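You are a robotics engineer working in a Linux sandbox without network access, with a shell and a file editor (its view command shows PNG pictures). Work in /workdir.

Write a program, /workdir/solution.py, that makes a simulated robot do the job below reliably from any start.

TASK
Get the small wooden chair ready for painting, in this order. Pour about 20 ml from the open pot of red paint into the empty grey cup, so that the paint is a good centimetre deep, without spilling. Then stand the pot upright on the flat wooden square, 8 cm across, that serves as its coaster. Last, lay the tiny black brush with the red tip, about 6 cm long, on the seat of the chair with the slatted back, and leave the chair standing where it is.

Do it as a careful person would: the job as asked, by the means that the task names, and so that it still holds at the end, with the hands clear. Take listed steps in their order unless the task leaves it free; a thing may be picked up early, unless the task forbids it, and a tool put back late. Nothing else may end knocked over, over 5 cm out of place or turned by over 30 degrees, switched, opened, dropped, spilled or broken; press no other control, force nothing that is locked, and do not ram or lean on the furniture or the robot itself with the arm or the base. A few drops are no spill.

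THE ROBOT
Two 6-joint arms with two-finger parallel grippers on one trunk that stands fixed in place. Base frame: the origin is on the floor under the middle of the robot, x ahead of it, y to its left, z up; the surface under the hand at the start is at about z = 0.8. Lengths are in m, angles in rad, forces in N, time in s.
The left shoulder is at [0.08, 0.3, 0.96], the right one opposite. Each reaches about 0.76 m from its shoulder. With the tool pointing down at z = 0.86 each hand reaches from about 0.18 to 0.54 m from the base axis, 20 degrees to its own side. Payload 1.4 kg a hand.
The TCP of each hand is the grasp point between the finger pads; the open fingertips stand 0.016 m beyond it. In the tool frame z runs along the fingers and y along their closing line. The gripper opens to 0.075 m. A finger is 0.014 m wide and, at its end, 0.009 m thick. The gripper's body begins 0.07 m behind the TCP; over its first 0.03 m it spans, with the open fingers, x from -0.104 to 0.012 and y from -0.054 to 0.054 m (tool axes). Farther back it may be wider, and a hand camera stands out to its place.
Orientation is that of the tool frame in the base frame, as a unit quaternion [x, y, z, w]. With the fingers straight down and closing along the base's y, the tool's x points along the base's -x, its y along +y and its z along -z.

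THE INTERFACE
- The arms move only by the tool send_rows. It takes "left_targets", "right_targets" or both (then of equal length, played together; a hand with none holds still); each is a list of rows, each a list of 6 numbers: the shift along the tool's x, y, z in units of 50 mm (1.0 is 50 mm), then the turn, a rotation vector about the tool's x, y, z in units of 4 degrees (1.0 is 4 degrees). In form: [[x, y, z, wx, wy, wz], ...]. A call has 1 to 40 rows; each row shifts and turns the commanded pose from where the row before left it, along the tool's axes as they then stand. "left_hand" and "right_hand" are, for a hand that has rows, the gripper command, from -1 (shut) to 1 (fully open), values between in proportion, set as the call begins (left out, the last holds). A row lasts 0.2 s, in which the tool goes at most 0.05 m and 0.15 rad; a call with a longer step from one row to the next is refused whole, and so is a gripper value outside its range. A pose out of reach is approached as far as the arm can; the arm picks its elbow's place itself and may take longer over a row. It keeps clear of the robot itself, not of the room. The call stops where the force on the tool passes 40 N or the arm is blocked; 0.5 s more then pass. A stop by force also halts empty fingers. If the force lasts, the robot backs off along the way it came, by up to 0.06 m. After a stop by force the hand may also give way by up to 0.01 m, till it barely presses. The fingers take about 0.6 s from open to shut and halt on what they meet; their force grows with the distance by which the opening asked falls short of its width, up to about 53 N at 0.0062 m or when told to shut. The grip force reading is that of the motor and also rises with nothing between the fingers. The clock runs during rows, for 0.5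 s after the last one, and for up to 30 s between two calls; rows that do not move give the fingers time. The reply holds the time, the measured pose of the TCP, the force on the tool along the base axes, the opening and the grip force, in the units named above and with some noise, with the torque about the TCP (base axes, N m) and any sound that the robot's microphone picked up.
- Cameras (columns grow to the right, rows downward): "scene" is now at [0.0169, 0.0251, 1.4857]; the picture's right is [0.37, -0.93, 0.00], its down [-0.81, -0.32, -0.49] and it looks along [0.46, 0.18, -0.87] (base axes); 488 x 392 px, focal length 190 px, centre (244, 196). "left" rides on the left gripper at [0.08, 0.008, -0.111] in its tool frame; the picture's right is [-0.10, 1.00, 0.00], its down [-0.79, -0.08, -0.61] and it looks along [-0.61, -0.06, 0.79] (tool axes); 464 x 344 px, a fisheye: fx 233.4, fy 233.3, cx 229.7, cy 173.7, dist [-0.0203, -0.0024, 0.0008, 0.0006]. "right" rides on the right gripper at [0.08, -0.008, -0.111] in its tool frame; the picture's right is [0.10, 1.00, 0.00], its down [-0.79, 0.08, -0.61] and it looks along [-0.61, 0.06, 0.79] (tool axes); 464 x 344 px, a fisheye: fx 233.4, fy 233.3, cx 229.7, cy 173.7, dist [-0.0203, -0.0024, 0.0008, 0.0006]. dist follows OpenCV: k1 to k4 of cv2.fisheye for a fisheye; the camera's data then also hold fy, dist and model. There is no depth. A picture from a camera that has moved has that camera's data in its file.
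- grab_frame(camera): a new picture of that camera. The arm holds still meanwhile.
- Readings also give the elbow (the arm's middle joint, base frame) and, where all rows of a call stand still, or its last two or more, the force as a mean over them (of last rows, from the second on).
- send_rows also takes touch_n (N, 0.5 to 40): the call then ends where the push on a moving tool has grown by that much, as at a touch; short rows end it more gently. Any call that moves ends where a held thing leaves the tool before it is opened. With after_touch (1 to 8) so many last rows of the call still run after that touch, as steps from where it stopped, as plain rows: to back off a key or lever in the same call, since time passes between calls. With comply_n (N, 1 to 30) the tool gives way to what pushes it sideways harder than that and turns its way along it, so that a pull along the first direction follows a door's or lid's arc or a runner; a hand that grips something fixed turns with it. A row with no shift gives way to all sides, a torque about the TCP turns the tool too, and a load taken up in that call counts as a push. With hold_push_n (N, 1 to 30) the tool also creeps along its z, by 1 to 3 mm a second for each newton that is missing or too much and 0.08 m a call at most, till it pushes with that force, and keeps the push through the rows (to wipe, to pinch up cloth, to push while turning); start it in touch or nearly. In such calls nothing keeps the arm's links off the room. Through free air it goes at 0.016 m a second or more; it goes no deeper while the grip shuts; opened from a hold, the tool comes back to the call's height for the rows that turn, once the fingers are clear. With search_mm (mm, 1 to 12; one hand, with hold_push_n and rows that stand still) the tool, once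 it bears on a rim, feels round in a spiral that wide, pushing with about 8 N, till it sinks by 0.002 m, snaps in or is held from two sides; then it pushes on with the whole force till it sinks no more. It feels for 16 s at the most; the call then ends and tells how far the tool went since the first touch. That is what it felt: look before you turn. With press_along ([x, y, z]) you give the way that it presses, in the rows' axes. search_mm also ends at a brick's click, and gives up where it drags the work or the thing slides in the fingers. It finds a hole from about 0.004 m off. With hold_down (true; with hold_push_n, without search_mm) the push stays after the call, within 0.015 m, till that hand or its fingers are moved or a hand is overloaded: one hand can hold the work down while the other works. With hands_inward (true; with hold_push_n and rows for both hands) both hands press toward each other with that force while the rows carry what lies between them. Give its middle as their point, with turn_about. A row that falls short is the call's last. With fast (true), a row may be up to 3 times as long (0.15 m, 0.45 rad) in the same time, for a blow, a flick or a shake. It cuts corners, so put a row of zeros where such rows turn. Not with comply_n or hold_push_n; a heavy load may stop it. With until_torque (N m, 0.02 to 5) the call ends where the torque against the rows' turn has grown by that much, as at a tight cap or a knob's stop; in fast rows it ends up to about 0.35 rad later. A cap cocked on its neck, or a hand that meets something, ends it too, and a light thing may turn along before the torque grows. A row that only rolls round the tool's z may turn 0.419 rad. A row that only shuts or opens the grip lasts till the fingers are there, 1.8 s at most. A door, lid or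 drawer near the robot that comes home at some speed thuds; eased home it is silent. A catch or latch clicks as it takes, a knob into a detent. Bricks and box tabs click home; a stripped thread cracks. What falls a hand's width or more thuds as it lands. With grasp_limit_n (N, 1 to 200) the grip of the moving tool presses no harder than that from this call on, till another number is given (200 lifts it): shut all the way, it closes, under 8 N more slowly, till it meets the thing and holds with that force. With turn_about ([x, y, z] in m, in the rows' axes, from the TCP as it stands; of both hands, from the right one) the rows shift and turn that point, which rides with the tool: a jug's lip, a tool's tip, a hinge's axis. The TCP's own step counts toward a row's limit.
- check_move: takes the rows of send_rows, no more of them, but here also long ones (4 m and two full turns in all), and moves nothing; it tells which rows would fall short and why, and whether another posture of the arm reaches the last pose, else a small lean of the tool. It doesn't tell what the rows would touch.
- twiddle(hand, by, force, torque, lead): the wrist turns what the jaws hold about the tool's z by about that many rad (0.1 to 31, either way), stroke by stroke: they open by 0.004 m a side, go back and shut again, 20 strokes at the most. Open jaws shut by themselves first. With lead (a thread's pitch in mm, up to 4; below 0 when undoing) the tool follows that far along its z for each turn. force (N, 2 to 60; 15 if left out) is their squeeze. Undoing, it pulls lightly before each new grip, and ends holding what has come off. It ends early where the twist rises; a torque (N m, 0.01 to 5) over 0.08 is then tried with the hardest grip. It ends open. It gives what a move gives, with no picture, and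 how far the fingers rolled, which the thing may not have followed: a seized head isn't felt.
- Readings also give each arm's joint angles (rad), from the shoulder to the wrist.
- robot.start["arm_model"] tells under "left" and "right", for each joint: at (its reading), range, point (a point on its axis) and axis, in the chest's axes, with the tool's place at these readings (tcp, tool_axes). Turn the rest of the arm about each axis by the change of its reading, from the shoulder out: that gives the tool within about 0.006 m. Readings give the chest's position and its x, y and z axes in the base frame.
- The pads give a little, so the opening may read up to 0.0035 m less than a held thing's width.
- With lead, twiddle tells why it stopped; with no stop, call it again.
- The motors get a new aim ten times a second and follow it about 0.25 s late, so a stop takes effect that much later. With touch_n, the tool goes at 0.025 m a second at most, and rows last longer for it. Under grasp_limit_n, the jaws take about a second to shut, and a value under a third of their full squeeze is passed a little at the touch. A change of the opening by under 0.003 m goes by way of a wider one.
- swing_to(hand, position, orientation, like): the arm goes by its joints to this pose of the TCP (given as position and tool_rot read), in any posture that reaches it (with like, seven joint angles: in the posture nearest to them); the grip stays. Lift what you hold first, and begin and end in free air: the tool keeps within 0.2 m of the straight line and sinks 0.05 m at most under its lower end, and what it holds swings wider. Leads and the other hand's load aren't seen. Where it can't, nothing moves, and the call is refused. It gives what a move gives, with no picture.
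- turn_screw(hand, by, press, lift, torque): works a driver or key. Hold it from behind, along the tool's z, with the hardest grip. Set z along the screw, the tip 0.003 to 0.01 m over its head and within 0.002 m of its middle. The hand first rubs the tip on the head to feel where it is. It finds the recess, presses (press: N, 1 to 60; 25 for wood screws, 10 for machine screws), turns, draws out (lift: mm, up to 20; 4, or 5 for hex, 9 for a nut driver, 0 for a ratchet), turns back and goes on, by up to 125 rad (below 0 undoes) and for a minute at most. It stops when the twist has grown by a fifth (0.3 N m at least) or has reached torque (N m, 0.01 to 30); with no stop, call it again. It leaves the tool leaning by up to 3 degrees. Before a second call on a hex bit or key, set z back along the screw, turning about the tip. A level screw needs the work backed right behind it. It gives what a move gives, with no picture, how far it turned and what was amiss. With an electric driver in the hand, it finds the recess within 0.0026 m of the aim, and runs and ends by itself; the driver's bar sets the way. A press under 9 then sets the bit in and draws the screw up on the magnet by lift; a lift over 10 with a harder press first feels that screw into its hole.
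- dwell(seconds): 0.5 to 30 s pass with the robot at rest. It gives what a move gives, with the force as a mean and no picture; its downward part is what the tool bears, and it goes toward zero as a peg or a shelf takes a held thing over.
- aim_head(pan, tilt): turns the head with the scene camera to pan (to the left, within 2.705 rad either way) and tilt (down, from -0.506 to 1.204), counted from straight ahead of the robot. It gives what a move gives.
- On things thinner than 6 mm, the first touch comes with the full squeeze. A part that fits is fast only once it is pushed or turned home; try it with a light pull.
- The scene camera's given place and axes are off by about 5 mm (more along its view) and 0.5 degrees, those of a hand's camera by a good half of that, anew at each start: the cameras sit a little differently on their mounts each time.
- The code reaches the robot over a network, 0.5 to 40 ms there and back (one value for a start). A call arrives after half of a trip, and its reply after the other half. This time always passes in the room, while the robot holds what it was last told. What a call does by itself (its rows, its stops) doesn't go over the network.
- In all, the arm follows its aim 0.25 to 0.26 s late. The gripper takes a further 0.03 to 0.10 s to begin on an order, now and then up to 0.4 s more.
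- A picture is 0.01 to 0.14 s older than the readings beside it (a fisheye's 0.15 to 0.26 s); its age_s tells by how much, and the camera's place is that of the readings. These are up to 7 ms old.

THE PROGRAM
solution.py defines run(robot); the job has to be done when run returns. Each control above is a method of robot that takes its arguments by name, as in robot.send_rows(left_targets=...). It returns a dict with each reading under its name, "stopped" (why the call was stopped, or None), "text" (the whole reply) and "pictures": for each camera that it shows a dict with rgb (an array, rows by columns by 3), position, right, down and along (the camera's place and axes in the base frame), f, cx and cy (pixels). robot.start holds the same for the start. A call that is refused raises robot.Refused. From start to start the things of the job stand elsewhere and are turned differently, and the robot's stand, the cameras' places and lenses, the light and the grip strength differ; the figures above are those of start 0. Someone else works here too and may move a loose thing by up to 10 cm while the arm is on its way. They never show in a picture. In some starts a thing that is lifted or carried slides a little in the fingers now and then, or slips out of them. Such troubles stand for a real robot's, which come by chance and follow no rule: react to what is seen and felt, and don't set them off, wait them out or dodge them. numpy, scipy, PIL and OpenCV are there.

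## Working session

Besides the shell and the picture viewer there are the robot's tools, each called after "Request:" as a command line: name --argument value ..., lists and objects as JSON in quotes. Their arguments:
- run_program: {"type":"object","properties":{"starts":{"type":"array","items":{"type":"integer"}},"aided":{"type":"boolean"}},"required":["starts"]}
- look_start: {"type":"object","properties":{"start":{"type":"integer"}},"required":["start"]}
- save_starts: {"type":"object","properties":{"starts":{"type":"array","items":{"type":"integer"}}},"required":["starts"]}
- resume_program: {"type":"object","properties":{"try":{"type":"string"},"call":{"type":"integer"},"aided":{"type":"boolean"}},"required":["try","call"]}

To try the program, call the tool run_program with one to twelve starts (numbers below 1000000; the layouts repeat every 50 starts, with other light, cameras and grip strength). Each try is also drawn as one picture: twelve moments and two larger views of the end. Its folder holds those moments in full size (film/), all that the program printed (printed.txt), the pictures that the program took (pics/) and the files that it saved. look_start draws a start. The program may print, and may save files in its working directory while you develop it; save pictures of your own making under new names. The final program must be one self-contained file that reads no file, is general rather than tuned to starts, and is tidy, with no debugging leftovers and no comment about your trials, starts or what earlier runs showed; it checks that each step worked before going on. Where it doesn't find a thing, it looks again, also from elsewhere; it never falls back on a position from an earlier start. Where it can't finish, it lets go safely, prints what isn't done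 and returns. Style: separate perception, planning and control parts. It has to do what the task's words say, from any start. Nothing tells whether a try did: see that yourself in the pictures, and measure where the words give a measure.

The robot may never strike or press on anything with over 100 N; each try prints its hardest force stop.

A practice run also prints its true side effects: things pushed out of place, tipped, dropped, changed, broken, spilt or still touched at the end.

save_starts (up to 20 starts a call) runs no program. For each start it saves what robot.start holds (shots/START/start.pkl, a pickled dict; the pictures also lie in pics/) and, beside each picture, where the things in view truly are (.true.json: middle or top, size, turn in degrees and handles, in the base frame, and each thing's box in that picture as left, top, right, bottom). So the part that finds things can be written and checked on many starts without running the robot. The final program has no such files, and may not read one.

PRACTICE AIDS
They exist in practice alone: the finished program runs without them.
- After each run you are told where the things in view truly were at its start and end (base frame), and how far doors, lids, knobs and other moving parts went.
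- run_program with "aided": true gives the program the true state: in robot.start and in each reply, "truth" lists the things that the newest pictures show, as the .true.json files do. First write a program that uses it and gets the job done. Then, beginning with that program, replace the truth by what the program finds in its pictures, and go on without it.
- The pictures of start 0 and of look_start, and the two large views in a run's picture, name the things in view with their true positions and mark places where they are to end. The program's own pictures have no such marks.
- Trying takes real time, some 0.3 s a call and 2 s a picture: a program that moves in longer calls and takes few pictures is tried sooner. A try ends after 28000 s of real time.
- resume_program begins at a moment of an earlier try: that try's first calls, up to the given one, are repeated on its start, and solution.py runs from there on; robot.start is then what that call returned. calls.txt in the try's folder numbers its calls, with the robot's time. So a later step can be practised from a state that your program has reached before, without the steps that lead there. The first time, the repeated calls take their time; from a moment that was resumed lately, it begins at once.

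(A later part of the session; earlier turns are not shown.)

```bash
cd /workdir && cat src/a_geometry.py src/d_control.py
```

```text
"""Pour paint into the cup, stand the pot on its coaster, lay the brush on the chair.

The file has five parts: geometry, perception, planning, control and the job itself.
Lengths are in metres and angles in radians; poses are in the robot's base frame.
"""
import contextlib
import copy
import itertools
from dataclasses import dataclass, field, replace

import cv2
import numpy as np
from scipy import ndimage
from scipy.spatial.transform import Rotation

# ======================================================================================
# Geometry: poses, the arms' kinematics and the sizes of the things
# ======================================================================================

UP = np.array([0.0, 0.0, 1.0])
TABLE_Z = 0.8
SIDES = {"left": 1.0, "right": -1.0}

POT_RADIUS, POT_HEIGHT, POT_MOUTH = 0.024, 0.047, 0.0208
POT_LABEL, POT_NECK, POT_INSIDE = (0.0058, 0.0282), (0.0225, 0.0435), (0.0223, 0.043)
CUP_RADIUS, CUP_HEIGHT, CUP_MOUTH, CUP_LIP = 0.030, 0.046, 0.0278, 0.0011
CUP_WALL = (0.0203, 0.0289)
CUP_FLOOR = (0.0197, 0.0032)
COASTER_HALF, COASTER_HEIGHT = (0.035, 0.034), 0.009
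BRUSH_HALF, BRUSH_RADIUS, BRUSH_HANDLE = 0.029, 0.0022, (-0.0194, 0.0136)
SEAT_HALF, SEAT_HEIGHT, CHAIR_HEIGHT, CHAIR_BACK = (0.0365, 0.0345), 0.070, 0.170, (-0.033, -0.047)

SHOULDER_OFFSET, UPPER_ARM, FOREARM, ELBOW_ZERO = 0.0197, 0.264, 0.2524, 0.2401
WRIST_DROP, HAND_LENGTH, HAND_OFFSET = 0.0741, 0.1662, 0.0439
FINGERTIP, FULL_OPENING = 0.016, 0.075
CAMERA_IN_TOOL = np.array([0.08, 0.0, -0.111])


def rad(degrees):
    return np.radians(np.asarray(degrees, float))


def norm(v):
    return np.linalg.norm(v, axis=-1)


def unit(v):
    v = np.asarray(v, float)
    return v / np.maximum(norm(v), 1e-12)[..., None]


def dot(a, b):
    return np.sum(a * b, axis=-1)


def vector(x, y, z):
    return np.stack(np.broadcast_arrays(x, y, z), axis=-1).astype(float)


def heading(azimuth):
    return vector(np.cos(azimuth), np.sin(azimuth), 0.0)


def azimuth_of(v):
    return np.arctan2(v[..., 1], v[..., 0])


def angle_between(a, b):
    return np.arctan2(norm(np.cross(a, b)), dot(a, b))


def wrap(angle):
    return (angle + np.pi) % (2 * np.pi) - np.pi


def turn(rotvec):
    """Rotation matrices for rotation vectors of any batch shape."""
    rotvec = np.asarray(rotvec, float)
    return Rotation.from_rotvec(rotvec.reshape(-1, 3)).as_matrix().reshape(rotvec.shape + (3,))


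def turn_vector(rot):
    return Rotation.from_matrix(rot.reshape(-1, 3, 3)).as_rotvec().reshape(rot.shape[:-1])


def yawed(angle):
    return turn(vector(0.0, 0.0, angle))


def align(a, b):
    """The shortest rotation that takes the direction a to the direction b."""
    return turn(unit(np.cross(a, b)) * angle_between(a, b)[..., None])


def grid(*axes):
    """All combinations of the given values, as one flat array for each axis."""
    return [g.ravel() for g in np.meshgrid(*axes, indexing="ij")]


@dataclass
class Pose:
    """A position and a rotation matrix; both may carry leading batch dimensions."""
    pos: np.ndarray
    rot: np.ndarray = field(default_factory=lambda: np.eye(3))

    def __matmul__(self, other):
        return Pose(self.point(other.pos), self.rot @ other.rot)

    def __getitem__(self, index):
        return Pose(self.pos[index], self.rot[index])

    def point(self, local):
        return self.pos + (self.rot @ np.asarray(local, float)[..., None])[..., 0]

    def points(self, local):
        return self.pos[..., None, :] + local @ np.swapaxes(self.rot, -1, -2)

    def inverse(self):
        back = np.swapaxes(self.rot, -1, -2)
        return Pose(-(back @ self.pos[..., None])[..., 0], back)

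    def shifted(self, by):
        return Pose(self.pos + by, self.rot)

    def axis(self, index):
        return self.rot[..., index]

    @property
    def yaw(self):
        return azimuth_of(self.axis(0))

    @property
    def tilt(self):
        return np.arccos(np.clip(self.rot[..., 2, 2], -1.0, 1.0))


def turn_between(a, b):
    return norm(turn_vector(np.swapaxes(a.rot, -1, -2) @ b.rot))


def on_table(x, y, yaw=0.0):
    return Pose(vector(x, y, TABLE_Z), yawed(yaw))


def pitched(angle):
    """Tips the top back toward -x, and so swings what points down forward."""
    return turn(vector(0.0, -angle, 0.0))


def tool_rotation(azimuth, pitch):
    """Fingers down and closing level, pitched forward along the azimuth."""
    return yawed(azimuth) @ pitched(pitch - np.pi)


def blend(start, goal, share):
    """The pose, or the poses, so large a share of the way from start to goal."""
    share = np.asarray(share)[..., None]
    return Pose(start.pos + share * (goal.pos - start.pos),
                start.rot @ turn(share * turn_vector(start.rot.T @ goal.rot)))


def straight_line(start, goal, step=0.01):
    count = int(max(norm(goal.pos - start.pos), 0.2 * turn_between(start, goal)) / step) + 2
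    return blend(start, goal, np.linspace(0.0, 1.0, count))


@dataclass
class Post:
    """An upright cylinder that stands on the table."""
    centre: np.ndarray
    radius: float
    height: float

    def distance(self, points):
        across = norm(points[..., :2] - self.centre[:2]) - self.radius
        above = points[..., 2] - TABLE_Z - self.height
        outside = np.hypot(np.maximum(across, 0.0), np.maximum(above, 0.0))
        return outside + np.minimum(np.maximum(across, above), 0.0)


@dataclass
class Block:
    pose: Pose
    half: tuple

    def distance(self, points):
        excess = np.abs((points - self.pose.pos) @ self.pose.rot) - self.half
        return norm(np.maximum(excess, 0.0)) + np.minimum(excess.max(axis=-1), 0.0)

    def hide(self, points, eye):
        """Which of the lines of sight through the points meet the block."""
        origin, rays = (eye - self.pose.pos) @ self.pose.rot, (points - eye) @ self.pose.rot
        middle, half = -origin / (rays + 1e-12), np.abs(self.half / (rays + 1e-12))
        return (middle - half).max(axis=-1) < (middle + half).min(axis=-1)

    def ridges(self, spacing):
        """Rows of points along those of the block's edges that are long enough."""
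        for axis, a, b in itertools.product(range(3), (-1, 1), (-1, 1)):
            count = int(2 * self.half[axis] / spacing)
            if count > 1:
                signs = vector(np.linspace(-1, 1, 2 * count + 1)[1::2], a, b)
                yield self.pose.points(np.roll(signs, axis, axis=1) * self.half)


@dataclass
class Balls:
    centres: np.ndarray
    radii: np.ndarray

    def __add__(self, other):
        return Balls(np.vstack([self.centres, other.centres]), np.append(self.radii, other.radii))

    def distance(self, points):
        points, centres = points.astype(np.float32), self.centres.astype(np.float32)
        square = (points ** 2).sum(-1)[..., None] - 2 * points @ centres.T + (centres ** 2).sum(-1)
        return (np.sqrt(np.maximum(square, 0.0)) - self.radii.astype(np.float32)).min(axis=-1)

    def hide(self, points, eye):
        """Which of the points have a ball between them and the eye."""
        centres = self.centres - eye
        along = unit(points - eye) @ centres.T
        met = (dot(centres, centres) - along ** 2 < self.radii ** 2) & (along > self.radii)
        return (met & (along < norm(points - eye)[..., None])).any(axis=-1)


NO_BALLS = Balls(np.zeros((0, 3)), np.zeros(0))


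def shoulder_axis(side):
    return np.array([0.06, 0.3 * SIDES[side], 0.96])


def arm_chain(side, joints):
    """The tool's pose, the shoulder, elbow and wrist points, and the wrist yaw axis, for
    joints given as swing, shoulder, elbow bend, wrist pitch, wrist yaw and roll."""
    swing, lift, bend, wrist_pitch, yaw, roll = (joints[..., [i]] for i in range(6))
    out = heading(swing[..., 0])
    shoulder = shoulder_axis(side) + SHOULDER_OFFSET * out
    elbow = shoulder + UPPER_ARM * (np.sin(lift) * out + np.cos(lift) * UP)
    wrist = elbow + FOREARM * (np.sin(lift + bend) * out + np.cos(lift + bend) * UP)
    pitch = np.pi - lift - bend - ELBOW_ZERO - wrist_pitch
    ahead = np.sin(pitch) * out - np.cos(pitch) * UP
    yaw_axis = -np.cos(pitch) * out - np.sin(pitch) * UP
    z = np.cos(yaw) * ahead + np.sin(yaw) * np.cross(UP, out)
    x = np.cos(roll) * yaw_axis + np.sin(roll) * np.cross(z, yaw_axis)
    tcp = wrist + WRIST_DROP * ahead + HAND_LENGTH * z + HAND_OFFSET * x
    return Pose(tcp, np.stack([x, np.cross(z, x), z], axis=-1)), shoulder, elbow, wrist, yaw_axis


def forward(side, joints):
    return arm_chain(side, joints)[0]


def inverse(side, pose):
    """Elbow-up joints for a tool pose; a pose beyond reach gives a straight elbow."""
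    x, z = pose.axis(0), pose.axis(2)
    hub = pose.pos - HAND_OFFSET * x - HAND_LENGTH * z - shoulder_axis(side)
    swing = azimuth_of(hub)
    out = heading(swing)
    yaw = np.arcsin(np.clip(dot(z, np.cross(UP, out)), -1.0, 1.0))
    pitch = np.arctan2(dot(z, out), -z[..., 2])
    reach = dot(hub, out) - SHOULDER_OFFSET - WRIST_DROP * np.sin(pitch)
    rise = hub[..., 2] + WRIST_DROP * np.cos(pitch)
    cosine = (reach ** 2 + rise ** 2 - UPPER_ARM ** 2 - FOREARM ** 2) / (2 * UPPER_ARM * FOREARM)
    bend = np.arccos(np.clip(cosine, -1.0, 1.0))
    lift = np.arctan2(reach, rise) - np.arctan2(FOREARM * np.sin(bend),
                                                UPPER_ARM + FOREARM * np.cos(bend))
    yaw_axis = -np.cos(pitch)[..., None] * out - np.sin(pitch)[..., None] * UP
    roll = np.arctan2(dot(x, np.cross(z, yaw_axis)), dot(x, yaw_axis))
    wrist_pitch = np.pi - pitch - lift - bend - ELBOW_ZERO
    return np.stack([swing, lift, bend, wrist_pitch, yaw, roll], axis=-1)


def gravity_load(side, joints, payload):
    """The moment on each joint, in kg m, of rough masses at elbow, wrist, hand and TCP."""
    def raised_mass(q):
        tool, _, elbow, wrist, _ = arm_chain(side, q)
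        hand = tool.point([-HAND_OFFSET, 0.0, -0.14])
        return (elbow + 0.9 * wrist + hand + payload * tool.pos)[..., 2]

    joints = joints[..., None, :]
    return (raised_mass(joints + 1e-4 * np.eye(6)) - raised_mass(joints)) / 1e-4


JOINT_LOW = np.array([-1.7, -1.0, 0.2, -1.49, -1.49, -2.02])
JOINT_HIGH = np.array([1.7, 1.9, 2.72, 1.49, 1.49, 2.02])


def joint_slack(joints):
    """About how far the tool can still move before a joint ends; below 0 it is past one."""
    room = np.minimum(joints - JOINT_LOW, JOINT_HIGH - joints)
    stretch = 0.25 * (UPPER_ARM + FOREARM) / 2 * (joints[..., 2] ** 2 - JOINT_LOW[2] ** 2)
    return np.minimum((room * [0.3, 0.3, 0.2, 0.15, 0.15, 0.1]).min(axis=-1), stretch)


# ======================================================================================
# Control: moving the soft arms exactly, gripping and feeling for a surface
# ======================================================================================

class Trouble(Exception):
    """A step did not go as planned; the caller may look again and retry."""


BRISK, CARRY, GENTLE, TIPPING = 0.028, 0.014, 0.006, 0.0025


class Arm:
    """One arm. Each joint sags under its load and, through friction, trails its command by a
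    dead band that grows with that load. The command is therefore led by the sag and by the
    band in the direction of travel; what is left over is learnt on the way as a bias."""

    SAG = np.array([0.0, 0.005, 0.002, 0.075, 0.06, 0.0])
    BAND = np.array([0.003, 0.004, 0.003, 0.003, 0.004, 0.004])
    BAND_GROWTH = np.array([0.0, 0.0105, 0.009, 0.072, 0.08, 0.0])
    ROW_SHIFT, ROW_TURN, MOST_ROWS = 0.05, rad(4.0), 40

    def __init__(self, robot, side):
        self.robot, self.side = robot, side
        self.reading = robot.start
        self.command = self.pose
        self.bias, self.excess = np.zeros(6), np.zeros(6)
        self.grip = None

    @property
    def pose(self):
        rot = Rotation.from_quat(self.reading[f"{self.side}_tool_rot"]).as_matrix()
        return Pose(np.array(self.reading[f"{self.side}_position"]), rot)

    @property
    def joints(self):
        return inverse(self.side, self.pose)

    @property
    def opening(self):
        return self.reading[f"{self.side}_gripper_width"]

    @property
    def load(self):
        return self.grip.load if self.grip else NO_LOAD

    @property
    def parked(self):
        return norm(self.pose.pos - parked_pose(self.side).pos) < 0.04

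    def _sag_and_band(self, joints):
        moment = gravity_load(self.side, joints, 0.25 if self.grip and self.grip.thing is POT else 0.0)
        return self.bias + self.SAG * moment, self.BAND + self.BAND_GROWTH * np.abs(moment)

    def _lead(self):
        """How far each joint's command is ahead of the joint beyond the sag, and its band."""
        sag, band = self._sag_and_band(self.joints)
        return inverse(self.side, self.command) - self.joints - sag, band

    def wait(self, seconds):
        self.reading = self.robot.dwell(seconds=seconds)

    def _send(self, rows, **options):
        self.reading = self.robot.send_rows(**{f"{self.side}_targets": rows}, **options)
        fell_short = "out of reach" in self.reading["text"]
        if self.reading["stopped"] or fell_short:
            self.command, self.bias = self.pose, np.zeros(6)
            raise Trouble(f"the {self.side} arm stopped: {self.reading['stopped'] or 'out of reach'}")

    def _command_joints(self, joints):
        """Sends a sequence of commanded joint vectors as rows of tool steps."""
        rows, ends = [], []
        last = self.command
        for pose in (forward(self.side, q) for q in joints):
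            twist = turn_vector(last.rot.T @ pose.rot)
            parts = int(max(norm(pose.pos - last.pos) / 0.048, norm(twist) / 0.145)) + 1
            stride = (pose.pos - last.pos) / parts
            for _ in range(parts):
                row = np.concatenate([last.rot.T @ stride / self.ROW_SHIFT,
                                      twist / parts / self.ROW_TURN])
                last = Pose(last.pos + stride, last.rot @ turn(twist / parts))
                rows.append(row.tolist())
                ends.append(last)
        for first in range(0, len(rows), self.MOST_ROWS):
            batch = rows[first:first + self.MOST_ROWS]
            self.command = ends[first + len(batch) - 1]
            self._send(batch)

    def follow(self, path, pace=BRISK, learning=0.3):
        """Moves along a joint path from where the arm is; pace is the longest step a row."""
        start = self.joints
        path = np.vstack([start, path])
        if joint_slack(path).min() < min(joint_slack(start), 0.0) - 0.002:
            raise Trouble(f"the way leads out of the {self.side} arm's reach")
        tool = forward(self.side, path)
        strides = np.maximum(norm(np.diff(tool.pos, axis=0)), 0.25 * turn_between(tool[:-1], tool[1:]))
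        length = np.concatenate([[0.0], np.cumsum(strides + 1e-9)])
        count = int(np.ceil(length[-1] / pace)) + 4
        speed = np.minimum(np.minimum(np.arange(1, count + 1) / 2.5, (np.arange(count, 0, -1) / 6) ** 1.5), 1.0)
        marks = np.cumsum(speed) / speed.sum() * length[-1]
        wanted = np.stack([np.interp(marks, length, path[:, i]) for i in range(6)], axis=1)

        senses = [np.clip(np.divide(*self._lead()), -1.0, 1.0)]
        for stride in np.diff(np.vstack([start, wanted]), axis=0):
            senses.append(np.clip(senses[-1] + np.clip(stride / 0.0015, -1.0, 1.0), -1.0, 1.0))
        sag, band = self._sag_and_band(wanted)
        self._command_joints(np.clip(wanted + sag + senses[1:] * band,
                                     JOINT_LOW - [0.04, 0.04, 0.1, 0.04, 0.04, 0.03], JOINT_HIGH + 0.035))
        note("moved", pace, (self.pose.pos - tool.pos[-1]) * 1000, length[-1] * 1000, learning)

        lead, band = self._lead()
        beyond = np.abs(lead) > band
        slid = (np.abs(senses[-1]) > 0.99) & (np.abs(self.joints - start) > 0.003)
        excess = lead - band * np.sign(np.where(beyond, lead, senses[-1]))
        self.excess = np.clip(excess, -0.012, 0.012) * (beyond | slid)
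        self.bias += learning * self.excess

    def settle(self, goal, tolerance):
        for _ in range(2):
            if norm(self.pose.pos - goal.pos) < tolerance and turn_between(self.pose, goal) < 8 * tolerance:
                break
            self.bias += 0.4 * self.excess
            self.follow([inverse(self.side, goal)], GENTLE)

    def line(self, goal, pace=CARRY, tolerance=None):
        """Moves the tool straight to the goal, and settles there if a tolerance is given."""
        self.follow(inverse(self.side, straight_line(self.pose, goal))[1:], pace)
        if tolerance:
            self.settle(goal, tolerance)

    def lower_until_touch(self, goal, beyond, step=0.0025):
        """Steps down through the goal till the tool no longer follows; True on a touch."""
        height = self.pose.pos[2]
        while height > goal.pos[2] - beyond:
            height -= step
            level = Pose(vector(goal.pos[0], goal.pos[1], height), goal.rot)
            self.follow([inverse(self.side, level)], GENTLE, learning=0.0)
            if self.pose.pos[2] - height > 0.0042:
                return True
        return False

    def ease(self, lift):
        """Takes back the command till the arm stops pressing and rises by `lift`."""
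        self.follow([inverse(self.side, self.pose.shifted(lift * UP))], GENTLE, learning=0.0)

    def set_opening(self, width):
        self._send([[0.0] * 6], **{f"{self.side}_hand": float(2 * width / FULL_OPENING - 1)})

    def let_go(self, width):
        self.grip = None
        self.set_opening(width)

    def squeeze(self, force):
        self._send([[0.0] * 6], grasp_limit_n=force, **{f"{self.side}_hand": -1.0})
```

```bash
cd /workdir && cat src/e_task.py
```

```text
# ======================================================================================
# The job: looking, fetching, pouring and putting down, each checked before the next
# ======================================================================================

HEAD_AIMS = ((0.1, 0.62), (0.15, 0.93), (-0.4, 0.7), (0.6, 0.7))
SEARCH_SPOTS = ((0.52, 0.15), (0.38, 0.15), (0.5, -0.15), (0.45, 0.36), (0.62, 0.25), (0.62, 0.0))
SQUEEZE = {POT: 30.0, BRUSH: 20.0}
HELD_OPENING = {POT: (0.040, 0.052), BRUSH: (0.0006, 0.008)}
WANTED_ML, LEAST_ML, TRIES = 20.0, 15.0, 8


class Job:
    def __init__(self, robot):
        self.robot = robot
        self.arms = {side: Arm(robot, side) for side in SIDES}
        self.scene = Scene()
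        self.planner = Planner(self.scene)
        self.aim = None
        self.most_tilt, self.surplus = FIRST_DROP_TILT, 0.0

    # ---- looking ---------------------------------------------------------------------

    def head_picture(self, aim):
        if aim != self.aim:
            self.robot.aim_head(pan=aim[0], tilt=aim[1])
            self.aim = aim
        screens = sum((arm_obstacle(arm.side, arm.joints, arm.opening, arm.load)
                       for arm in self.arms.values()), NO_BALLS)
        return Picture(self.robot.grab_frame(camera="scene")["pictures"]["scene"], screens)

    def hand_picture(self, arm):
        hand = hand_balls(arm.opening)
        screens = Balls(arm.pose.points(hand[:, :3]), hand[:, 3] + 0.002)
        return Picture(self.robot.grab_frame(camera=arm.side)["pictures"][arm.side], screens)

    def missing(self, things=THINGS):
        held = [arm.grip.thing for arm in self.arms.values() if arm.grip]
        return [thing for thing in things if thing not in self.scene.poses and thing not in held]

    def look_down(self, spot):
        """Seeks the missing things with a hand's camera from above a spot of the table."""
        rating, tool, side = max(((*self.planner.vantage(side, spot), side) for side in SIDES),
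                                 key=lambda option: option[0])
        if rating > 0.1:
            self.travel(self.arms[side], tool)
            picture = self.hand_picture(self.arms[side])
            self.withdraw()
            self.scene.seek(picture, self.missing(), from_head=False)

    def survey(self, *needed):
        """Brings the scene up to date, looking again and from elsewhere for the needed things."""
        needed += (CHAIR,)
        for aim in HEAD_AIMS[:1] + HEAD_AIMS:
            picture = self.head_picture(aim)
            if aim == HEAD_AIMS[0]:
                self.scene.follow(picture)
            self.scene.seek(picture, self.missing(), from_head=True)
            if aim == HEAD_AIMS[0] and all(arm.parked for arm in self.arms.values()):
                self.scene.map_ground(picture)
            note("scene", self.scene.poses)
            if not self.missing(needed):
                return
            self.withdraw()
        for spot in SEARCH_SPOTS:
            sought = self.missing()
            self.look_down(spot)
            for thing in sought:
                if thing in self.scene.poses and norm(self.scene.poses[thing].pos[:2] - spot) > 0.1:
                    self.look_down(self.scene.forget(thing).pos[:2])
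            note("scene", self.scene.poses)
            if not self.missing(needed):
                return
        self.scene.doubted.clear()
        raise Trouble(f"the {self.missing(needed)[0].name} is nowhere to be seen")

    def sight(self, arm, thing, expected, reach, picture, turns=(0.0,)):
        """The thing's pose as this arm's readings would have it, or None if it is not there."""
        shift = expected.pos - self.scene.poses[thing].pos
        others = {other: pose.shifted(shift) for other, pose in self.scene.poses.items()
                  if other is not thing and pose.pos[2] > self.scene.poses[thing].pos[2] - 0.004}
        if arm.grip:
            others[arm.grip.thing] = arm.pose @ arm.grip.hold
        sighting = track(picture.behind(body_balls(others)), thing, expected, reach, FROM_HAND, turns)
        note("sight", thing, expected, sighting, arm)
        return sighting and sighting.pose

    def recognise(self, arm, thing, picture):
        """The first close look at a thing: it must be the right one, and stand as was planned for."""
        planned = self.scene.poses[thing]
        turns = {BRUSH: [0, -12, 12, 180], CHAIR: [0, -12, 12, 90, 180, 270]}.get(thing, [0])
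        seen = self.sight(arm, thing, planned, 0.036, picture, rad(turns))
        if seen is None or norm(seen.pos - planned.pos) > 0.042:
            return None
        if thing is CUP and not has_colours(picture, CUP, seen.pos, self.scene.tests[CUP]):
            return None
        if abs(wrap(seen.yaw - planned.yaw)) > rad(25):
            self.scene.poses[thing] = Pose(planned.pos, yawed(seen.yaw))
            self.scene.usual_scores[thing] = 0.0
            raise Trouble(f"the {thing.name} is turned otherwise than it seemed")
        return seen

    def check_hold(self, arm, picture=None):
        """Measures how the thing lies in the fingers now."""
        grip = arm.grip
        low, high = HELD_OPENING[grip.thing]
        sighting = track(picture or self.hand_picture(arm), grip.thing, arm.pose @ grip.hold, 0.012, IN_HAND[grip.thing])
        note("hold", grip.thing, arm.pose @ grip.hold, sighting, arm)
        if sighting:
            grip.hold = arm.pose.inverse() @ sighting.pose
        if not low < arm.opening < high or (grip.thing is BRUSH and not sighting):
            arm.grip = None
            raise Trouble(f"the {grip.thing.name} is not in the hand")

    # ---- moving ----------------------------------------------------------------------

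    def travel(self, arm, goal):
        """Takes the hand to a pose in free air, with as much room as can be had."""
        upright = arm.grip and arm.grip.thing is POT
        space = CarrySpace(arm.side, arm.grip.hold) if upright else JointSpace(arm.side)
        checker = self.planner.checker(arm.side, arm.opening, arm.load)
        checker.obstacles += [arm_obstacle(other.side, other.joints, other.opening)
                              for other in self.arms.values() if other is not arm]
        for margin in (0.04, 0.022, 0.008):
            path = plan_path(space, checker, arm.pose, goal, margin)
            if path is not None:
                return arm.follow(path, CARRY if arm.grip else BRISK)
        raise Trouble(f"there is no free way for the {arm.side} arm")

    def withdraw(self):
        """Leaves what the hands hold at a bare place and parks both arms."""
        for arm in self.arms.values():
            if arm.grip:
                self.put_on_table(arm, self.planner.setting_aside(arm.grip, arm.pose))
            if not arm.parked:
                height = arm.pose.pos[2] + 0.06 if CHAIR in self.scene.poses else 1.03
                arm.follow(plan_rise(arm.side, arm.pose, min(height, 1.03)))
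                self.travel(arm, parked_pose(arm.side))

    def correct(self, arm, landmark, first):
        """Looks at a thing and notes the correction from planned poses to this arm's readings."""
        planned, corrections = self.scene.poses[landmark], self.scene.corrections[landmark]
        picture = self.hand_picture(arm)
        if arm.grip:
            self.check_hold(arm, picture)
        if first:
            seen = self.recognise(arm, landmark, picture)
        else:
            seen = self.sight(arm, landmark, corrections[arm.side] @ planned, 0.012, picture)
        if seen is None:
            (self.scene.doubt if first else self.scene.forget)(landmark)
            raise Trouble(f"the {landmark.name} is not where it was expected")
        corrections[arm.side] = seen @ planned.inverse()
        return corrections[arm.side]

    def home_in(self, grip, landmark, plan, standoffs, lean=3.5):
        """Nears the pose that the plan chooses at a thing, looking at each standoff, and plans
        anew after the first look. Returns the pose and its correction."""
        def above(distance):
            return standoff(arm.side, correction @ grip.tool(pose), distance, lean * max(distance, 0.03))

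        arm = self.arms[grip.side]
        pose, correction = plan(grip)[1], Pose(np.zeros(3))
        for _ in range(3):
            self.travel(arm, above(FAR))
            correction = self.correct(arm, landmark, first=True)
            earlier, (rating, pose) = pose, plan(grip, pose)
            note("replan", rating, np.degrees(turn_between(earlier, pose)))
            if rating == 0.0:
                raise Trouble(f"the {arm.side} arm cannot reach the {landmark.name} like this")
            if turn_between(earlier, pose) < rad(20):
                break
        for distance in standoffs:
            arm.line(above(distance), CARRY if distance >= NEAR else GENTLE)
            correction = self.correct(arm, landmark, first=False)
        return pose, correction

    def back_off(self, arm, distance):
        arm.line(standoff(arm.side, arm.pose, distance, 3.5 * distance), CARRY)

    # ---- handling --------------------------------------------------------------------

    def pick(self, grip):
        arm, thing = self.arms[grip.side], grip.thing
        arm.set_opening(OPENINGS[thing])
        pose, correction = self.home_in(grip, thing, self.planner.picking, (NEAR, 0.014))
        pose = correction @ pose
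        goal = standoff(arm.side, grip.tool(pose), 0.0, rad(8))
        if thing is BRUSH:
            arm.line(goal.shifted(0.006 * UP), GENTLE, 0.0015)
            if not arm.lower_until_touch(goal, 0.016):
                raise Trouble("the fingers did not meet the table")
            arm.ease(0.0)
        else:
            arm.line(goal, GENTLE, 0.002)
        arm.squeeze(SQUEEZE[thing])
        hold = arm.pose.inverse() @ pose if thing is POT else grip.hold
        arm.grip = replace(grip, hold=Pose(hold.pos * [1, 0, 1], grip.hold.rot), liking=1.0)
        self.scene.forget(thing)
        arm.line(arm.pose.shifted(0.012 * UP), GENTLE)
        self.back_off(arm, 0.04)
        self.check_hold(arm)

    def put_down(self, arm, pose, correction, doubt):
        """Sets the held thing down by feel, from as much above as its height is in doubt.
        Returns the pose in which it is then seen."""
        grip = arm.grip
        goal = standoff(arm.side, grip.tool(correction @ pose), 0.0, rad(8))
        arm.line(goal.shifted(doubt * UP), GENTLE, 0.0015)
        if not arm.lower_until_touch(goal, doubt + 0.012):
            raise Trouble(f"the {grip.thing.name} met nothing to rest on")
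        note("touch", (arm.pose.pos - goal.pos) * 1000)
        left_at = arm.pose @ grip.hold
        arm.ease(0.001)
        note("eased", (arm.pose.pos - goal.pos) * 1000)
        arm.let_go(min(OPENINGS[grip.thing], arm.opening + 0.014 if grip.thing is BRUSH else 1.0))
        self.scene.poses[grip.thing] = Pose(pose.pos, yawed(pose.yaw))
        self.back_off(arm, NEAR)
        expected = Pose(left_at.pos, correction.rot @ yawed(pose.yaw))
        seen = self.sight(arm, grip.thing, expected, 0.016, self.hand_picture(arm))
        self.back_off(arm, FAR - NEAR)
        if seen is None:
            self.scene.forget(grip.thing)
            raise Trouble(f"the {grip.thing.name} is not where it was put down")
        return seen

    def put_on_table(self, arm, pose):
        self.travel(arm, standoff(arm.side, arm.grip.tool(pose), 0.07, 0.25))
        self.put_down(arm, pose, Pose(np.zeros(3)), 0.024)

    def put_on(self, thing, support, plan):
        """Fetches a thing and puts it on another; returns its pose as seen from that."""
        arm = self.fetch(thing, plan, support)
        pose, correction = self.home_in(arm.grip, support, plan, (NEAR, 0.02))
        seen = self.put_down(arm, pose, correction, 0.007)
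        return (correction @ self.scene.poses[support]).inverse() @ seen

    def fetch(self, thing, use, needed):
        """Gets the thing into a hand in a grip that suits its use; returns that arm."""
        for _ in range(3):
            self.survey(thing, needed)
            held = next((arm.grip for arm in self.arms.values() if arm.grip), None)
            grip, stopover = self.planner.fetching(thing, use, held)
            if grip is None:
                for doubtful in [needed] if held else [needed, thing]:
                    self.scene.doubt(doubtful)
                raise Trouble(f"there is no way to bring the {thing.name} to the {needed.name}")
            note("fetch", grip, stopover)
            arm = self.arms[grip.side]
            if not held:
                self.pick(grip)
            if stopover is None:
                return arm
            self.put_on_table(arm, stopover)
            self.withdraw()
        raise Trouble(f"no grip on the {thing.name} suits its use")

    @property
    def poured(self):
        """Millilitres in the cup: what the pot cannot hold at its greatest tilt so far, plus
        what the paint's depth has shown to be in there beyond that."""
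        return pot_capacity(FIRST_DROP_TILT) - pot_capacity(self.most_tilt) + self.surplus

    def tip(self, arm, cup, azimuth, goal):
        """Tips the pot over the cup, in stages between which both are sighted anew."""
        tilt = angle_between((arm.pose @ arm.grip.hold).axis(2), cup.axis(2))
        while True:
            stage = min(goal, max(tilt + rad(6), rad(35)))
            poses = pouring_pose(arm.grip, cup, azimuth, np.linspace(tilt, stage, 12)[1:])
            path = inverse(arm.side, arm.grip.tool(poses))
            reached = np.logical_and.accumulate(joint_slack(path) > 0.001)
            arm.follow(path[reached], TIPPING if stage > rad(38) else GENTLE)
            picture = self.hand_picture(arm)
            self.check_hold(arm, picture)
            if angle_between(picture.camera.pos - cup.point(CUP.middle), cup.axis(2)) < rad(76):
                cup = blend(cup, self.sight(arm, CUP, cup, 0.01, picture) or cup, 0.5)
            tilt = angle_between((arm.pose @ arm.grip.hold).axis(2), cup.axis(2))
            self.most_tilt = max(self.most_tilt, tilt)
            note("tilt", np.degrees([stage, tilt]))
            if stage == goal or not reached[-1]:
                return cup

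    def gauge(self, arm, cup, reach):
        """Checks the amount poured against the paint's depth; False where that is hidden.
        The depth is the rougher measure, so a small difference counts only in part."""
        picture = self.hand_picture(arm)
        cup = self.sight(arm, CUP, cup, reach, picture)
        depth = cup and paint_depth(picture.behind(body_balls({POT: arm.pose @ arm.grip.hold})), cup)
        if depth is not None:
            self.surplus = 0.0
            difference = millilitres(depth) - self.poured
            self.surplus = difference - np.clip(0.65 * difference, -3.5, 3.5)
        note("depth", np.degrees(self.most_tilt), self.poured, depth and millilitres(depth))
        return depth is not None

    # ---- the three steps -------------------------------------------------------------

    def pour(self):
        arm = self.fetch(POT, self.planner.pouring, CUP)
        resting, correction = self.home_in(arm.grip, CUP, self.planner.pouring, (NEAR, 0.0), lean=0.0)
        cup, gauged = correction @ self.scene.poses[CUP], False
        self.scene.tests[CUP] = used_cup_colours
        for _ in range(4):
            if self.poured > WANTED_ML - 1.5 or self.most_tilt > FULLEST_TILT:
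                break
            more = min(WANTED_ML - self.poured, 0.65 * WANTED_ML)
            goal = min(tilt_for_more(self.most_tilt, more), FULLEST_TILT + rad(3))
            cup = self.tip(arm, cup, resting.yaw, goal)
            arm.wait(5.0)
            cup = self.tip(arm, cup, resting.yaw, resting.tilt)
            arm.wait(4.0)
            gauged = self.gauge(arm, cup, 0.008)
        arm.wait(20.0)
        arm.line(standoff(arm.side, arm.pose, NEAR, 0.0), GENTLE)
        rating, beside = self.planner.looking_into_cup(arm.grip, resting)
        if not gauged and rating > 0.0:
            self.travel(arm, correction @ arm.grip.tool(beside))
            self.gauge(arm, cup, 0.02)
        if self.poured < LEAST_ML and self.most_tilt < FULLEST_TILT:
            raise Trouble("there is too little paint in the cup")

    def stand_pot(self):
        self.survey(POT, COASTER)
        if self.scene.off_coaster() > 0.008:
            seen = self.put_on(POT, COASTER, self.planner.standing_on_coaster)
            note("on coaster", seen.pos * 1000, np.degrees(seen.tilt))
            if np.abs(seen.pos[:2]).max() > 0.012:
                self.scene.forget(POT)
                raise Trouble("the pot stands over the coaster's edge")

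    def lay_brush(self):
        seen = self.put_on(BRUSH, CHAIR, self.planner.laying_on_seat)
        note("on seat", seen.pos * 1000, np.degrees(seen.yaw))
        if np.abs(seen.pos[:2]).max() > 0.022:
            self.scene.poses[BRUSH] = self.scene.poses[CHAIR] @ seen
            raise Trouble("the brush lies at the seat's edge")

    def recover(self):
        """Backs away from whatever went wrong."""
        for arm in self.arms.values():
            if arm.grip and arm.opening < HELD_OPENING[arm.grip.thing][0]:
                arm.grip = None
            if not arm.parked:
                with contextlib.suppress(Trouble):
                    self.back_off(arm, NEAR)

    def carry_out(self, step):
        """Tries a step till it has worked or the tries are used up."""
        for _ in range(TRIES):
            try:
                if not any(arm.grip for arm in self.arms.values()):
                    self.withdraw()
                step()
                return True
            except Trouble as trouble:
                print(f"Trying again: {trouble}.")
                self.recover()
        return False


def run(robot):
    job = Job(robot)
    steps = [(job.pour, "pouring the paint"), (job.stand_pot, "standing the pot on its coaster"),
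             (job.lay_brush, "laying the brush on the chair")]
    while steps and job.carry_out(steps[0][0]):
        print(f"Done: {steps.pop(0)[1]}.")
    job.carry_out(job.withdraw)
    if steps:
        print("Not done: " + "; ".join(name for _, name in steps) + ".")
```

```bash
cd /workdir && cat src/b1_outlines.py src/b3_scene.py
```

```text
# ======================================================================================
# Perception: outline models of the things, sought in and fitted to the pictures
# ======================================================================================

# Colour contrasts, as weights on red, green and blue after dividing by the table's colour.
DARK = -np.ones(3) / 3
RED = np.array([1.0, -1.0, 0.0])
WARM = np.array([1.0, 0.0, -1.0])


def table_points(step, x=(0.26, 0.80), y=(-0.42, 0.54)):
    return vector(*grid(np.arange(*x, step), np.arange(*y, step)), TABLE_Z)


class Picture:
    """A camera picture with its geometry; `screens` are balls that may hide things."""

    def __init__(self, shot, screens=NO_BALLS):
        axes = np.array([shot["right"], shot["down"], shot["along"]]).T
        self.camera = Pose(np.array(shot["position"]), Rotation.from_matrix(axes).as_matrix())
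        self.focal = np.array([shot["f"], shot.get("fy", shot["f"])])
        self.centre = np.array([shot["cx"], shot["cy"]])
        self.lens = shot.get("dist")
        self.screens = screens
        self.colours = shot["rgb"].astype(np.float32)
        table = table_points(0.015)
        samples = self.sample(self.project(table[self.shows(table)]))
        bright = samples[samples.min(axis=1) >= np.median(samples.min(axis=1))]
        self.colours /= np.median(bright, axis=0)

    def project(self, points):
        local = (points - self.camera.pos) @ self.camera.rot
        if self.lens is None:
            flat = local[..., :2] / np.maximum(local[..., 2:], 1e-3)
        else:
            angle = np.arctan2(norm(local[..., :2]), local[..., 2])
            bent = angle * np.polyval([*self.lens[::-1], 1.0], angle ** 2)
            flat = unit(local[..., :2]) * bent[..., None]
        return self.centre + self.focal * flat

    def pixel_size(self, point):
        return norm(point - self.camera.pos) / self.focal[0]

    def sample(self, pixels, image=None):
        image = self.colours if image is None else image
        count = pixels.size // 2
        padded = np.resize(pixels.astype(np.float32), (count // 1024 + 1, 1024, 2))
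        values = cv2.remap(image, padded, None, cv2.INTER_LINEAR, borderMode=cv2.BORDER_REPLICATE)
        return values.reshape((-1,) + image.shape[2:])[:count].reshape(
            pixels.shape[:-1] + image.shape[2:])

    def shows(self, points):
        """Which points lie inside the picture with no screen in front of them."""
        pixels = self.project(points)
        seen = ((pixels > 2) & (pixels < np.array(self.colours.shape[1::-1]) - 3)).all(axis=-1)
        seen &= self.lens is None or norm(pixels - self.centre) < 0.98 * self.focal[0]
        return seen & ~self.screens.hide(points, self.camera.pos)

    def behind(self, screens):
        """The same picture with further screens."""
        picture = copy.copy(self)
        picture.screens = self.screens + screens
        return picture


def edge(points, inward, contrast, eye, reverse=-1.0):
    """Outline samples: the point, the way across the edge, the contrast that rises that way,
    and how much the reverse contrast counts (-1: against the edge, 1: just as well)."""
    across = unit(np.cross(np.gradient(points, axis=0), points - eye))
    across *= np.sign(dot(across, inward))[:, None]
    return np.hstack([points, across, np.tile([*contrast, reverse], (len(points), 1))])


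def arc(radius, height, middle, half_span, count=16):
    return radius * heading(middle + np.linspace(-half_span, half_span, count)) + height * UP


def grazing_angle(radius, height, flare, eye):
    """How far round from the eye's side a round wall, widening upward by `flare`, is seen."""
    return np.arccos(np.clip((radius + flare * (eye[2] - height)) / norm(eye[:2]), -1.0, 1.0))


def pot_outline(eye):
    """The red label, the red neck ring and the far side of the rim."""
    facing, half = azimuth_of(eye), grazing_angle(POT_RADIUS, 0.0, 0.0, eye)
    parts = [edge(arc(POT_RADIUS, POT_LABEL[0], facing, 0.8 * half), UP, 4 * RED, eye),
             edge(arc(POT_RADIUS, POT_LABEL[1], facing, 0.8 * half), -UP, 4 * RED, eye),
             edge(arc(POT_NECK[0], POT_NECK[1], facing, 0.8 * half), UP, 4 * RED, eye)]
    rim = arc(POT_NECK[0], POT_HEIGHT, facing + np.pi, np.pi - half, 20)
    parts.append(edge(rim, POT_HEIGHT * UP - rim, 4 * RED + 2 * DARK, eye))
    for outward in heading(facing + np.array([-half, half])):
        side = POT_RADIUS * outward + np.linspace(0.007, 0.024, 10)[:, None] * UP
        parts.append(edge(side, -outward, 4 * RED, eye))
    if norm(eye) > 0.4:
        return parts
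    mouth = arc(POT_MOUTH, POT_HEIGHT - 0.0005, facing + np.pi, 1.2, 16)
    mouth = edge(mouth, mouth - POT_HEIGHT * UP, 8 * RED, eye)
    return [np.vstack([parts[0], parts[4]]), np.vstack([parts[1], parts[5]]), parts[2], np.vstack([parts[3], mouth])]


def cup_outline(eye):
    """The dark opening behind the near lip, the lip's outer edge round the far side and,
    seen from the side, the tapering wall and its foot."""
    flare = (CUP_WALL[1] - CUP_WALL[0]) / CUP_HEIGHT
    facing, half = azimuth_of(eye), grazing_angle(CUP_WALL[0], 0.0, flare, eye)
    parts = []
    for quarter in range(4):
        lip = arc(CUP_RADIUS - CUP_LIP, CUP_HEIGHT - CUP_LIP, facing + quarter * np.pi / 2, 0.73, 16)
        parts.append(edge(lip, -lip * [1, 1, 0], 8 * DARK, eye))
        parts[-1][:, :3] += parts[-1][:, 3:6] * (-CUP_LIP if quarter and norm(eye) < 0.4 else CUP_LIP)
    if norm(eye) > 0.4:
        return [parts[0], np.vstack(parts[1:])]
    if half > 1.0:
        heights = np.linspace(0.004, 0.036, 20)[:, None]
        wall = [edge((CUP_WALL[0] + flare * heights) * outward + heights * UP, -outward, 8 * DARK, eye, 0.8)
                for outward in heading(facing + np.array([-half, half]))]
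        wall.append(edge(arc(CUP_WALL[0], 0.0005, facing, 0.8 * half, 14), UP, 8 * DARK, eye, 0.8))
        parts.append(np.vstack(wall))
    return parts


def coaster_outline(eye):
    """The four sides of the top face."""
    corners = vector([1, -1, -1, 1], [1, 1, -1, -1], 1) * (COASTER_HALF + (COASTER_HEIGHT,))
    share = np.linspace(0.08, 0.92, 14)[:, None]
    return [edge(a + share * (b - a), -(a + b) * [1, 1, 0], 9 * WARM, eye)
            for a, b in zip(corners, np.roll(corners, 1, axis=0))]


def brush_outline(eye):
    """Both sides and both ends of the black handle, and the red tip, which points along x."""
    ahead, middle = np.array([1.0, 0.0, 0.0]), BRUSH_RADIUS * UP
    aside = BRUSH_RADIUS * unit(np.cross(ahead, eye))
    handle = np.linspace(BRUSH_HANDLE[0] + 0.002, BRUSH_HANDLE[1] - 0.002, 12)[:, None] * ahead
    tip = np.linspace(BRUSH_HANDLE[1] + 0.003, BRUSH_HALF - 0.007, 4)[:, None] * ahead
    span = np.linspace(-0.4, 0.4, 4)[:, None] * aside
    parts = [edge(middle + handle + s * aside, -s * aside, 4 * DARK, eye) for s in (-1, 1)]
    parts.append(np.vstack([edge(middle + tip + 1.2 * s * aside, -s * aside, 6 * RED, eye)
                            for s in (-1, 1)]))
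    parts.append(np.vstack([edge(middle + BRUSH_HANDLE[0] * ahead + span, ahead, 4 * DARK, eye),
                            edge(middle + BRUSH_HANDLE[1] * ahead + span, ahead, 6 * RED, eye)]))
    return parts


def beam(start, end, half_x, half_y):
    start, end = np.array(start), np.array(end)
    return Block(Pose((start + end) / 2, align(UP, unit(end - start))),
                 (half_x, half_y, norm(end - start) / 2))


def chair_timbers():
    """The seat, the legs and the back, each as a list of blocks; the chair faces along x."""
    def rake(y, z):
        return np.interp(z, [SEAT_HEIGHT, CHAIR_HEIGHT], CHAIR_BACK), y, z

    seat = [beam((0, 0, SEAT_HEIGHT - 0.007), (0, 0, SEAT_HEIGHT), *SEAT_HALF)]
    legs = [beam((x, y, 0), (x, y, SEAT_HEIGHT), 0.005, 0.005)
            for x in (0.029, CHAIR_BACK[0]) for y in (-0.0295, 0.0295)]
    back = [beam(rake(y, SEAT_HEIGHT), rake(y, CHAIR_HEIGHT), 0.0045, 0.0055) for y in (-0.0295, 0.0295)]
    back += [beam(rake(0, z - 0.007), rake(0, z + 0.007), 0.0015, 0.0295) for z in (0.108, 0.133, 0.156)]
    return seat, legs, back


def chair_outline(eye):
    """The silhouette of the seat, of the legs and of the back."""
    groups = chair_timbers()
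    blocks = sum(groups, [])
    parts = []
    for group in groups:
        samples = np.vstack([edge(line, block.pose.pos - line, 7 * WARM + 1.5 * DARK, eye)
                             for block in group for line in block.ridges(0.006)])
        beside = samples[:, :3] - 0.004 * norm(eye) * samples[:, 3:6]
        parts.append(samples[~np.any([block.hide(beside, eye) for block in blocks], axis=0)])
    return parts


def pot_colours(spots):
    return (spots @ RED).max(axis=-1) > 0.15


def cup_colours(spots):
    """Grey all over, unlike the lids with their coloured dabs, and shaded inside."""
    vivid = np.ptp(spots, axis=-1) / (spots.max(axis=-1) + 0.25)
    return (vivid.max(axis=-1) < 0.2) & (np.median(vivid, axis=-1) < 0.11) & used_cup_colours(spots)


def used_cup_colours(spots):
    light = -spots @ DARK
    tinted = (spots @ RED).min(axis=-1) < -0.08
    darkest, lighter = np.percentile(light, [0, 85], axis=-1)
    return ~tinted & (darkest < 0.38) & (lighter > 0.27)


def coaster_colours(spots):
    """Pale wood, more yellow than the chair's."""
    warm, red = np.median(spots @ WARM, axis=-1), np.median(spots @ RED, axis=-1)
    return ((spots @ WARM).min(axis=-1) > 0.02) & (red < 0.75 * warm) & (red < 0.2)


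def brush_colours(spots):
    """A dark middle with bare table round it."""
    around = spots[..., 1:, :]
    darker = spots[..., 0, :] @ DARK - np.percentile(around @ DARK, 30, axis=-1) > 0.1
    return darker & (np.percentile(np.abs(around @ RED), 50, axis=-1) < 0.035)


def chair_colours(spots):
    red = np.median(spots @ RED, axis=-1)
    return (red > 0.04) & (red < 0.25)


def patch(half, height):
    return vector(*grid([0.0, -half, half], [0.0, -half, half]), height)


def disc(radius, height, count=40):
    index = np.arange(count)
    return radius * np.sqrt(index / count)[:, None] * heading(2.4 * index) + height * UP


def balls(centres, radius):
    return np.column_stack([centres, np.full(len(centres), radius)])


@dataclass(eq=False)
class Thing:
    """A kind of thing; its frame stands under its middle, on what it rests on.

    `outline` gives its edges as seen from an eye in that frame, `yaws` are the turns worth
    trying, `colours` tests the colours at `spots`, and `body` is a set of balls that fills it.
    """
    name: str
    outline: callable
    yaws: np.ndarray
    least_score: float
    colours: callable
    spots: np.ndarray
    body: np.ndarray

    @property
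    def middle(self):
        return self.spots[0]


POT = Thing("pot", pot_outline, rad([0]), 0.3, pot_colours, patch(0.012, 0.025),
            balls(vector(0.0, 0.0, [0.017, 0.030]), 0.026))
CUP = Thing("cup", cup_outline, rad([0]), 0.4, cup_colours, disc(0.022, CUP_HEIGHT),
            balls(vector(0.0, 0.0, [0.018, 0.034]), 0.029))
COASTER = Thing("coaster", coaster_outline, rad(np.arange(0, 90, 10)), 0.35, coaster_colours,
                patch(0.018, COASTER_HEIGHT), balls(patch(0.024, 0.0), 0.018))
BRUSH = Thing("brush", brush_outline, rad(np.arange(0, 360, 10)), 0.47, brush_colours,
              patch(0.014, BRUSH_RADIUS),
              balls(vector(np.linspace(-0.025, 0.025, 5), 0.0, BRUSH_RADIUS), 0.005))
CHAIR = Thing("chair", chair_outline, rad(np.arange(0, 360, 12)), 0.33, chair_colours,
              patch(0.018, SEAT_HEIGHT),
              balls(np.vstack([patch(0.027, z)[[4, 5, 7, 8]] for z in (0.012, 0.037, 0.062)]
                              + [vector(-0.041, *grid([-0.022, 0.022], [0.09, 0.122, 0.155]))]), 0.022))
THINGS = (POT, CUP, COASTER, BRUSH, CHAIR)


class Scene:
    """Where the things stand that are in no hand, and what else is on the table. `corrections`
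    holds, for each thing and arm, how that arm's readings were seen to err beside the thing."""

    def __init__(self):
        self.poses = {}
        self.corrections = {thing: {} for thing in THINGS}
        self.usual_scores = dict.fromkeys(THINGS, 0.0)
        self.tests = {thing: thing.colours for thing in THINGS}
        self.doubted = []
        self.ground = None

    def forget(self, thing):
        self.corrections[thing] = {}
        return self.poses.pop(thing)

    def doubt(self, thing):
        """Forgets a thing that a closer look did not find, and trusts that place less."""
        self.doubted.append((thing, self.forget(thing)))

    def follow(self, picture):
        """Forgets the things that the picture shows to have left their places."""
        for thing, pose in list(self.poses.items()):
            view = picture.behind(body_balls(self.poses, without=[thing]))
            sighting = fit(view, thing, pose, ON_TABLE, reaches=(3, 2, 2))
            if sighting.visible < 0.7 or not self.usual_scores[thing]:
                continue
            if sighting.score > 0.6 * self.usual_scores[thing]:
                self.poses[thing] = sighting.pose
            else:
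                self.forget(thing)

    def credit(self, thing, pose):
        """How likely a place is: things for the job are within reach, and not where they were missed."""
        doubts = sum(thing is other and norm(place.pos - pose.pos) < 0.02 for other, place in self.doubted)
        distance = min(norm((pose.pos - shoulder_axis(side))[:2]) for side in SIDES)
        return 0.6 ** doubts * np.interp(distance, [0.66, 0.78], [1.0, 0.6])

    def seek(self, picture, things, from_head):
        """Looks all over the table for the things."""
        options = {}
        for thing in things:
            found = candidates(picture, thing, ON_TABLE if from_head else FROM_HAND, self.tests[thing])
            found = [replace(s, score=s.score * self.credit(thing, s.pose)) for s in found]
            options[thing] = sorted((s for s in found if s.merit > thing.least_score), key=lambda s: -s.merit)
        eye = picture.camera.pos
        for thing, sighting in assign(eye, options, list(self.poses.items())).items():
            self.poses[thing] = on_table(*sighting.pose.pos[:2], sighting.pose.yaw)
            self.usual_scores[thing] = sighting.score if from_head else 0.0
        if POT in things and self.off_coaster() < COASTER_HALF[0]:
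            ray = eye - self.poses[POT].pos
            self.poses[POT] = self.poses[POT].shifted(COASTER_HEIGHT * ray / ray[2])

    def off_coaster(self):
        """How far the pot stands from the coaster's middle."""
        if POT not in self.poses or COASTER not in self.poses:
            return np.inf
        return norm((self.poses[POT].pos - self.poses[COASTER].pos)[:2])

    def map_ground(self, picture):
        self.ground = Ground(picture, body_balls(self.poses, margin=0.012))
```

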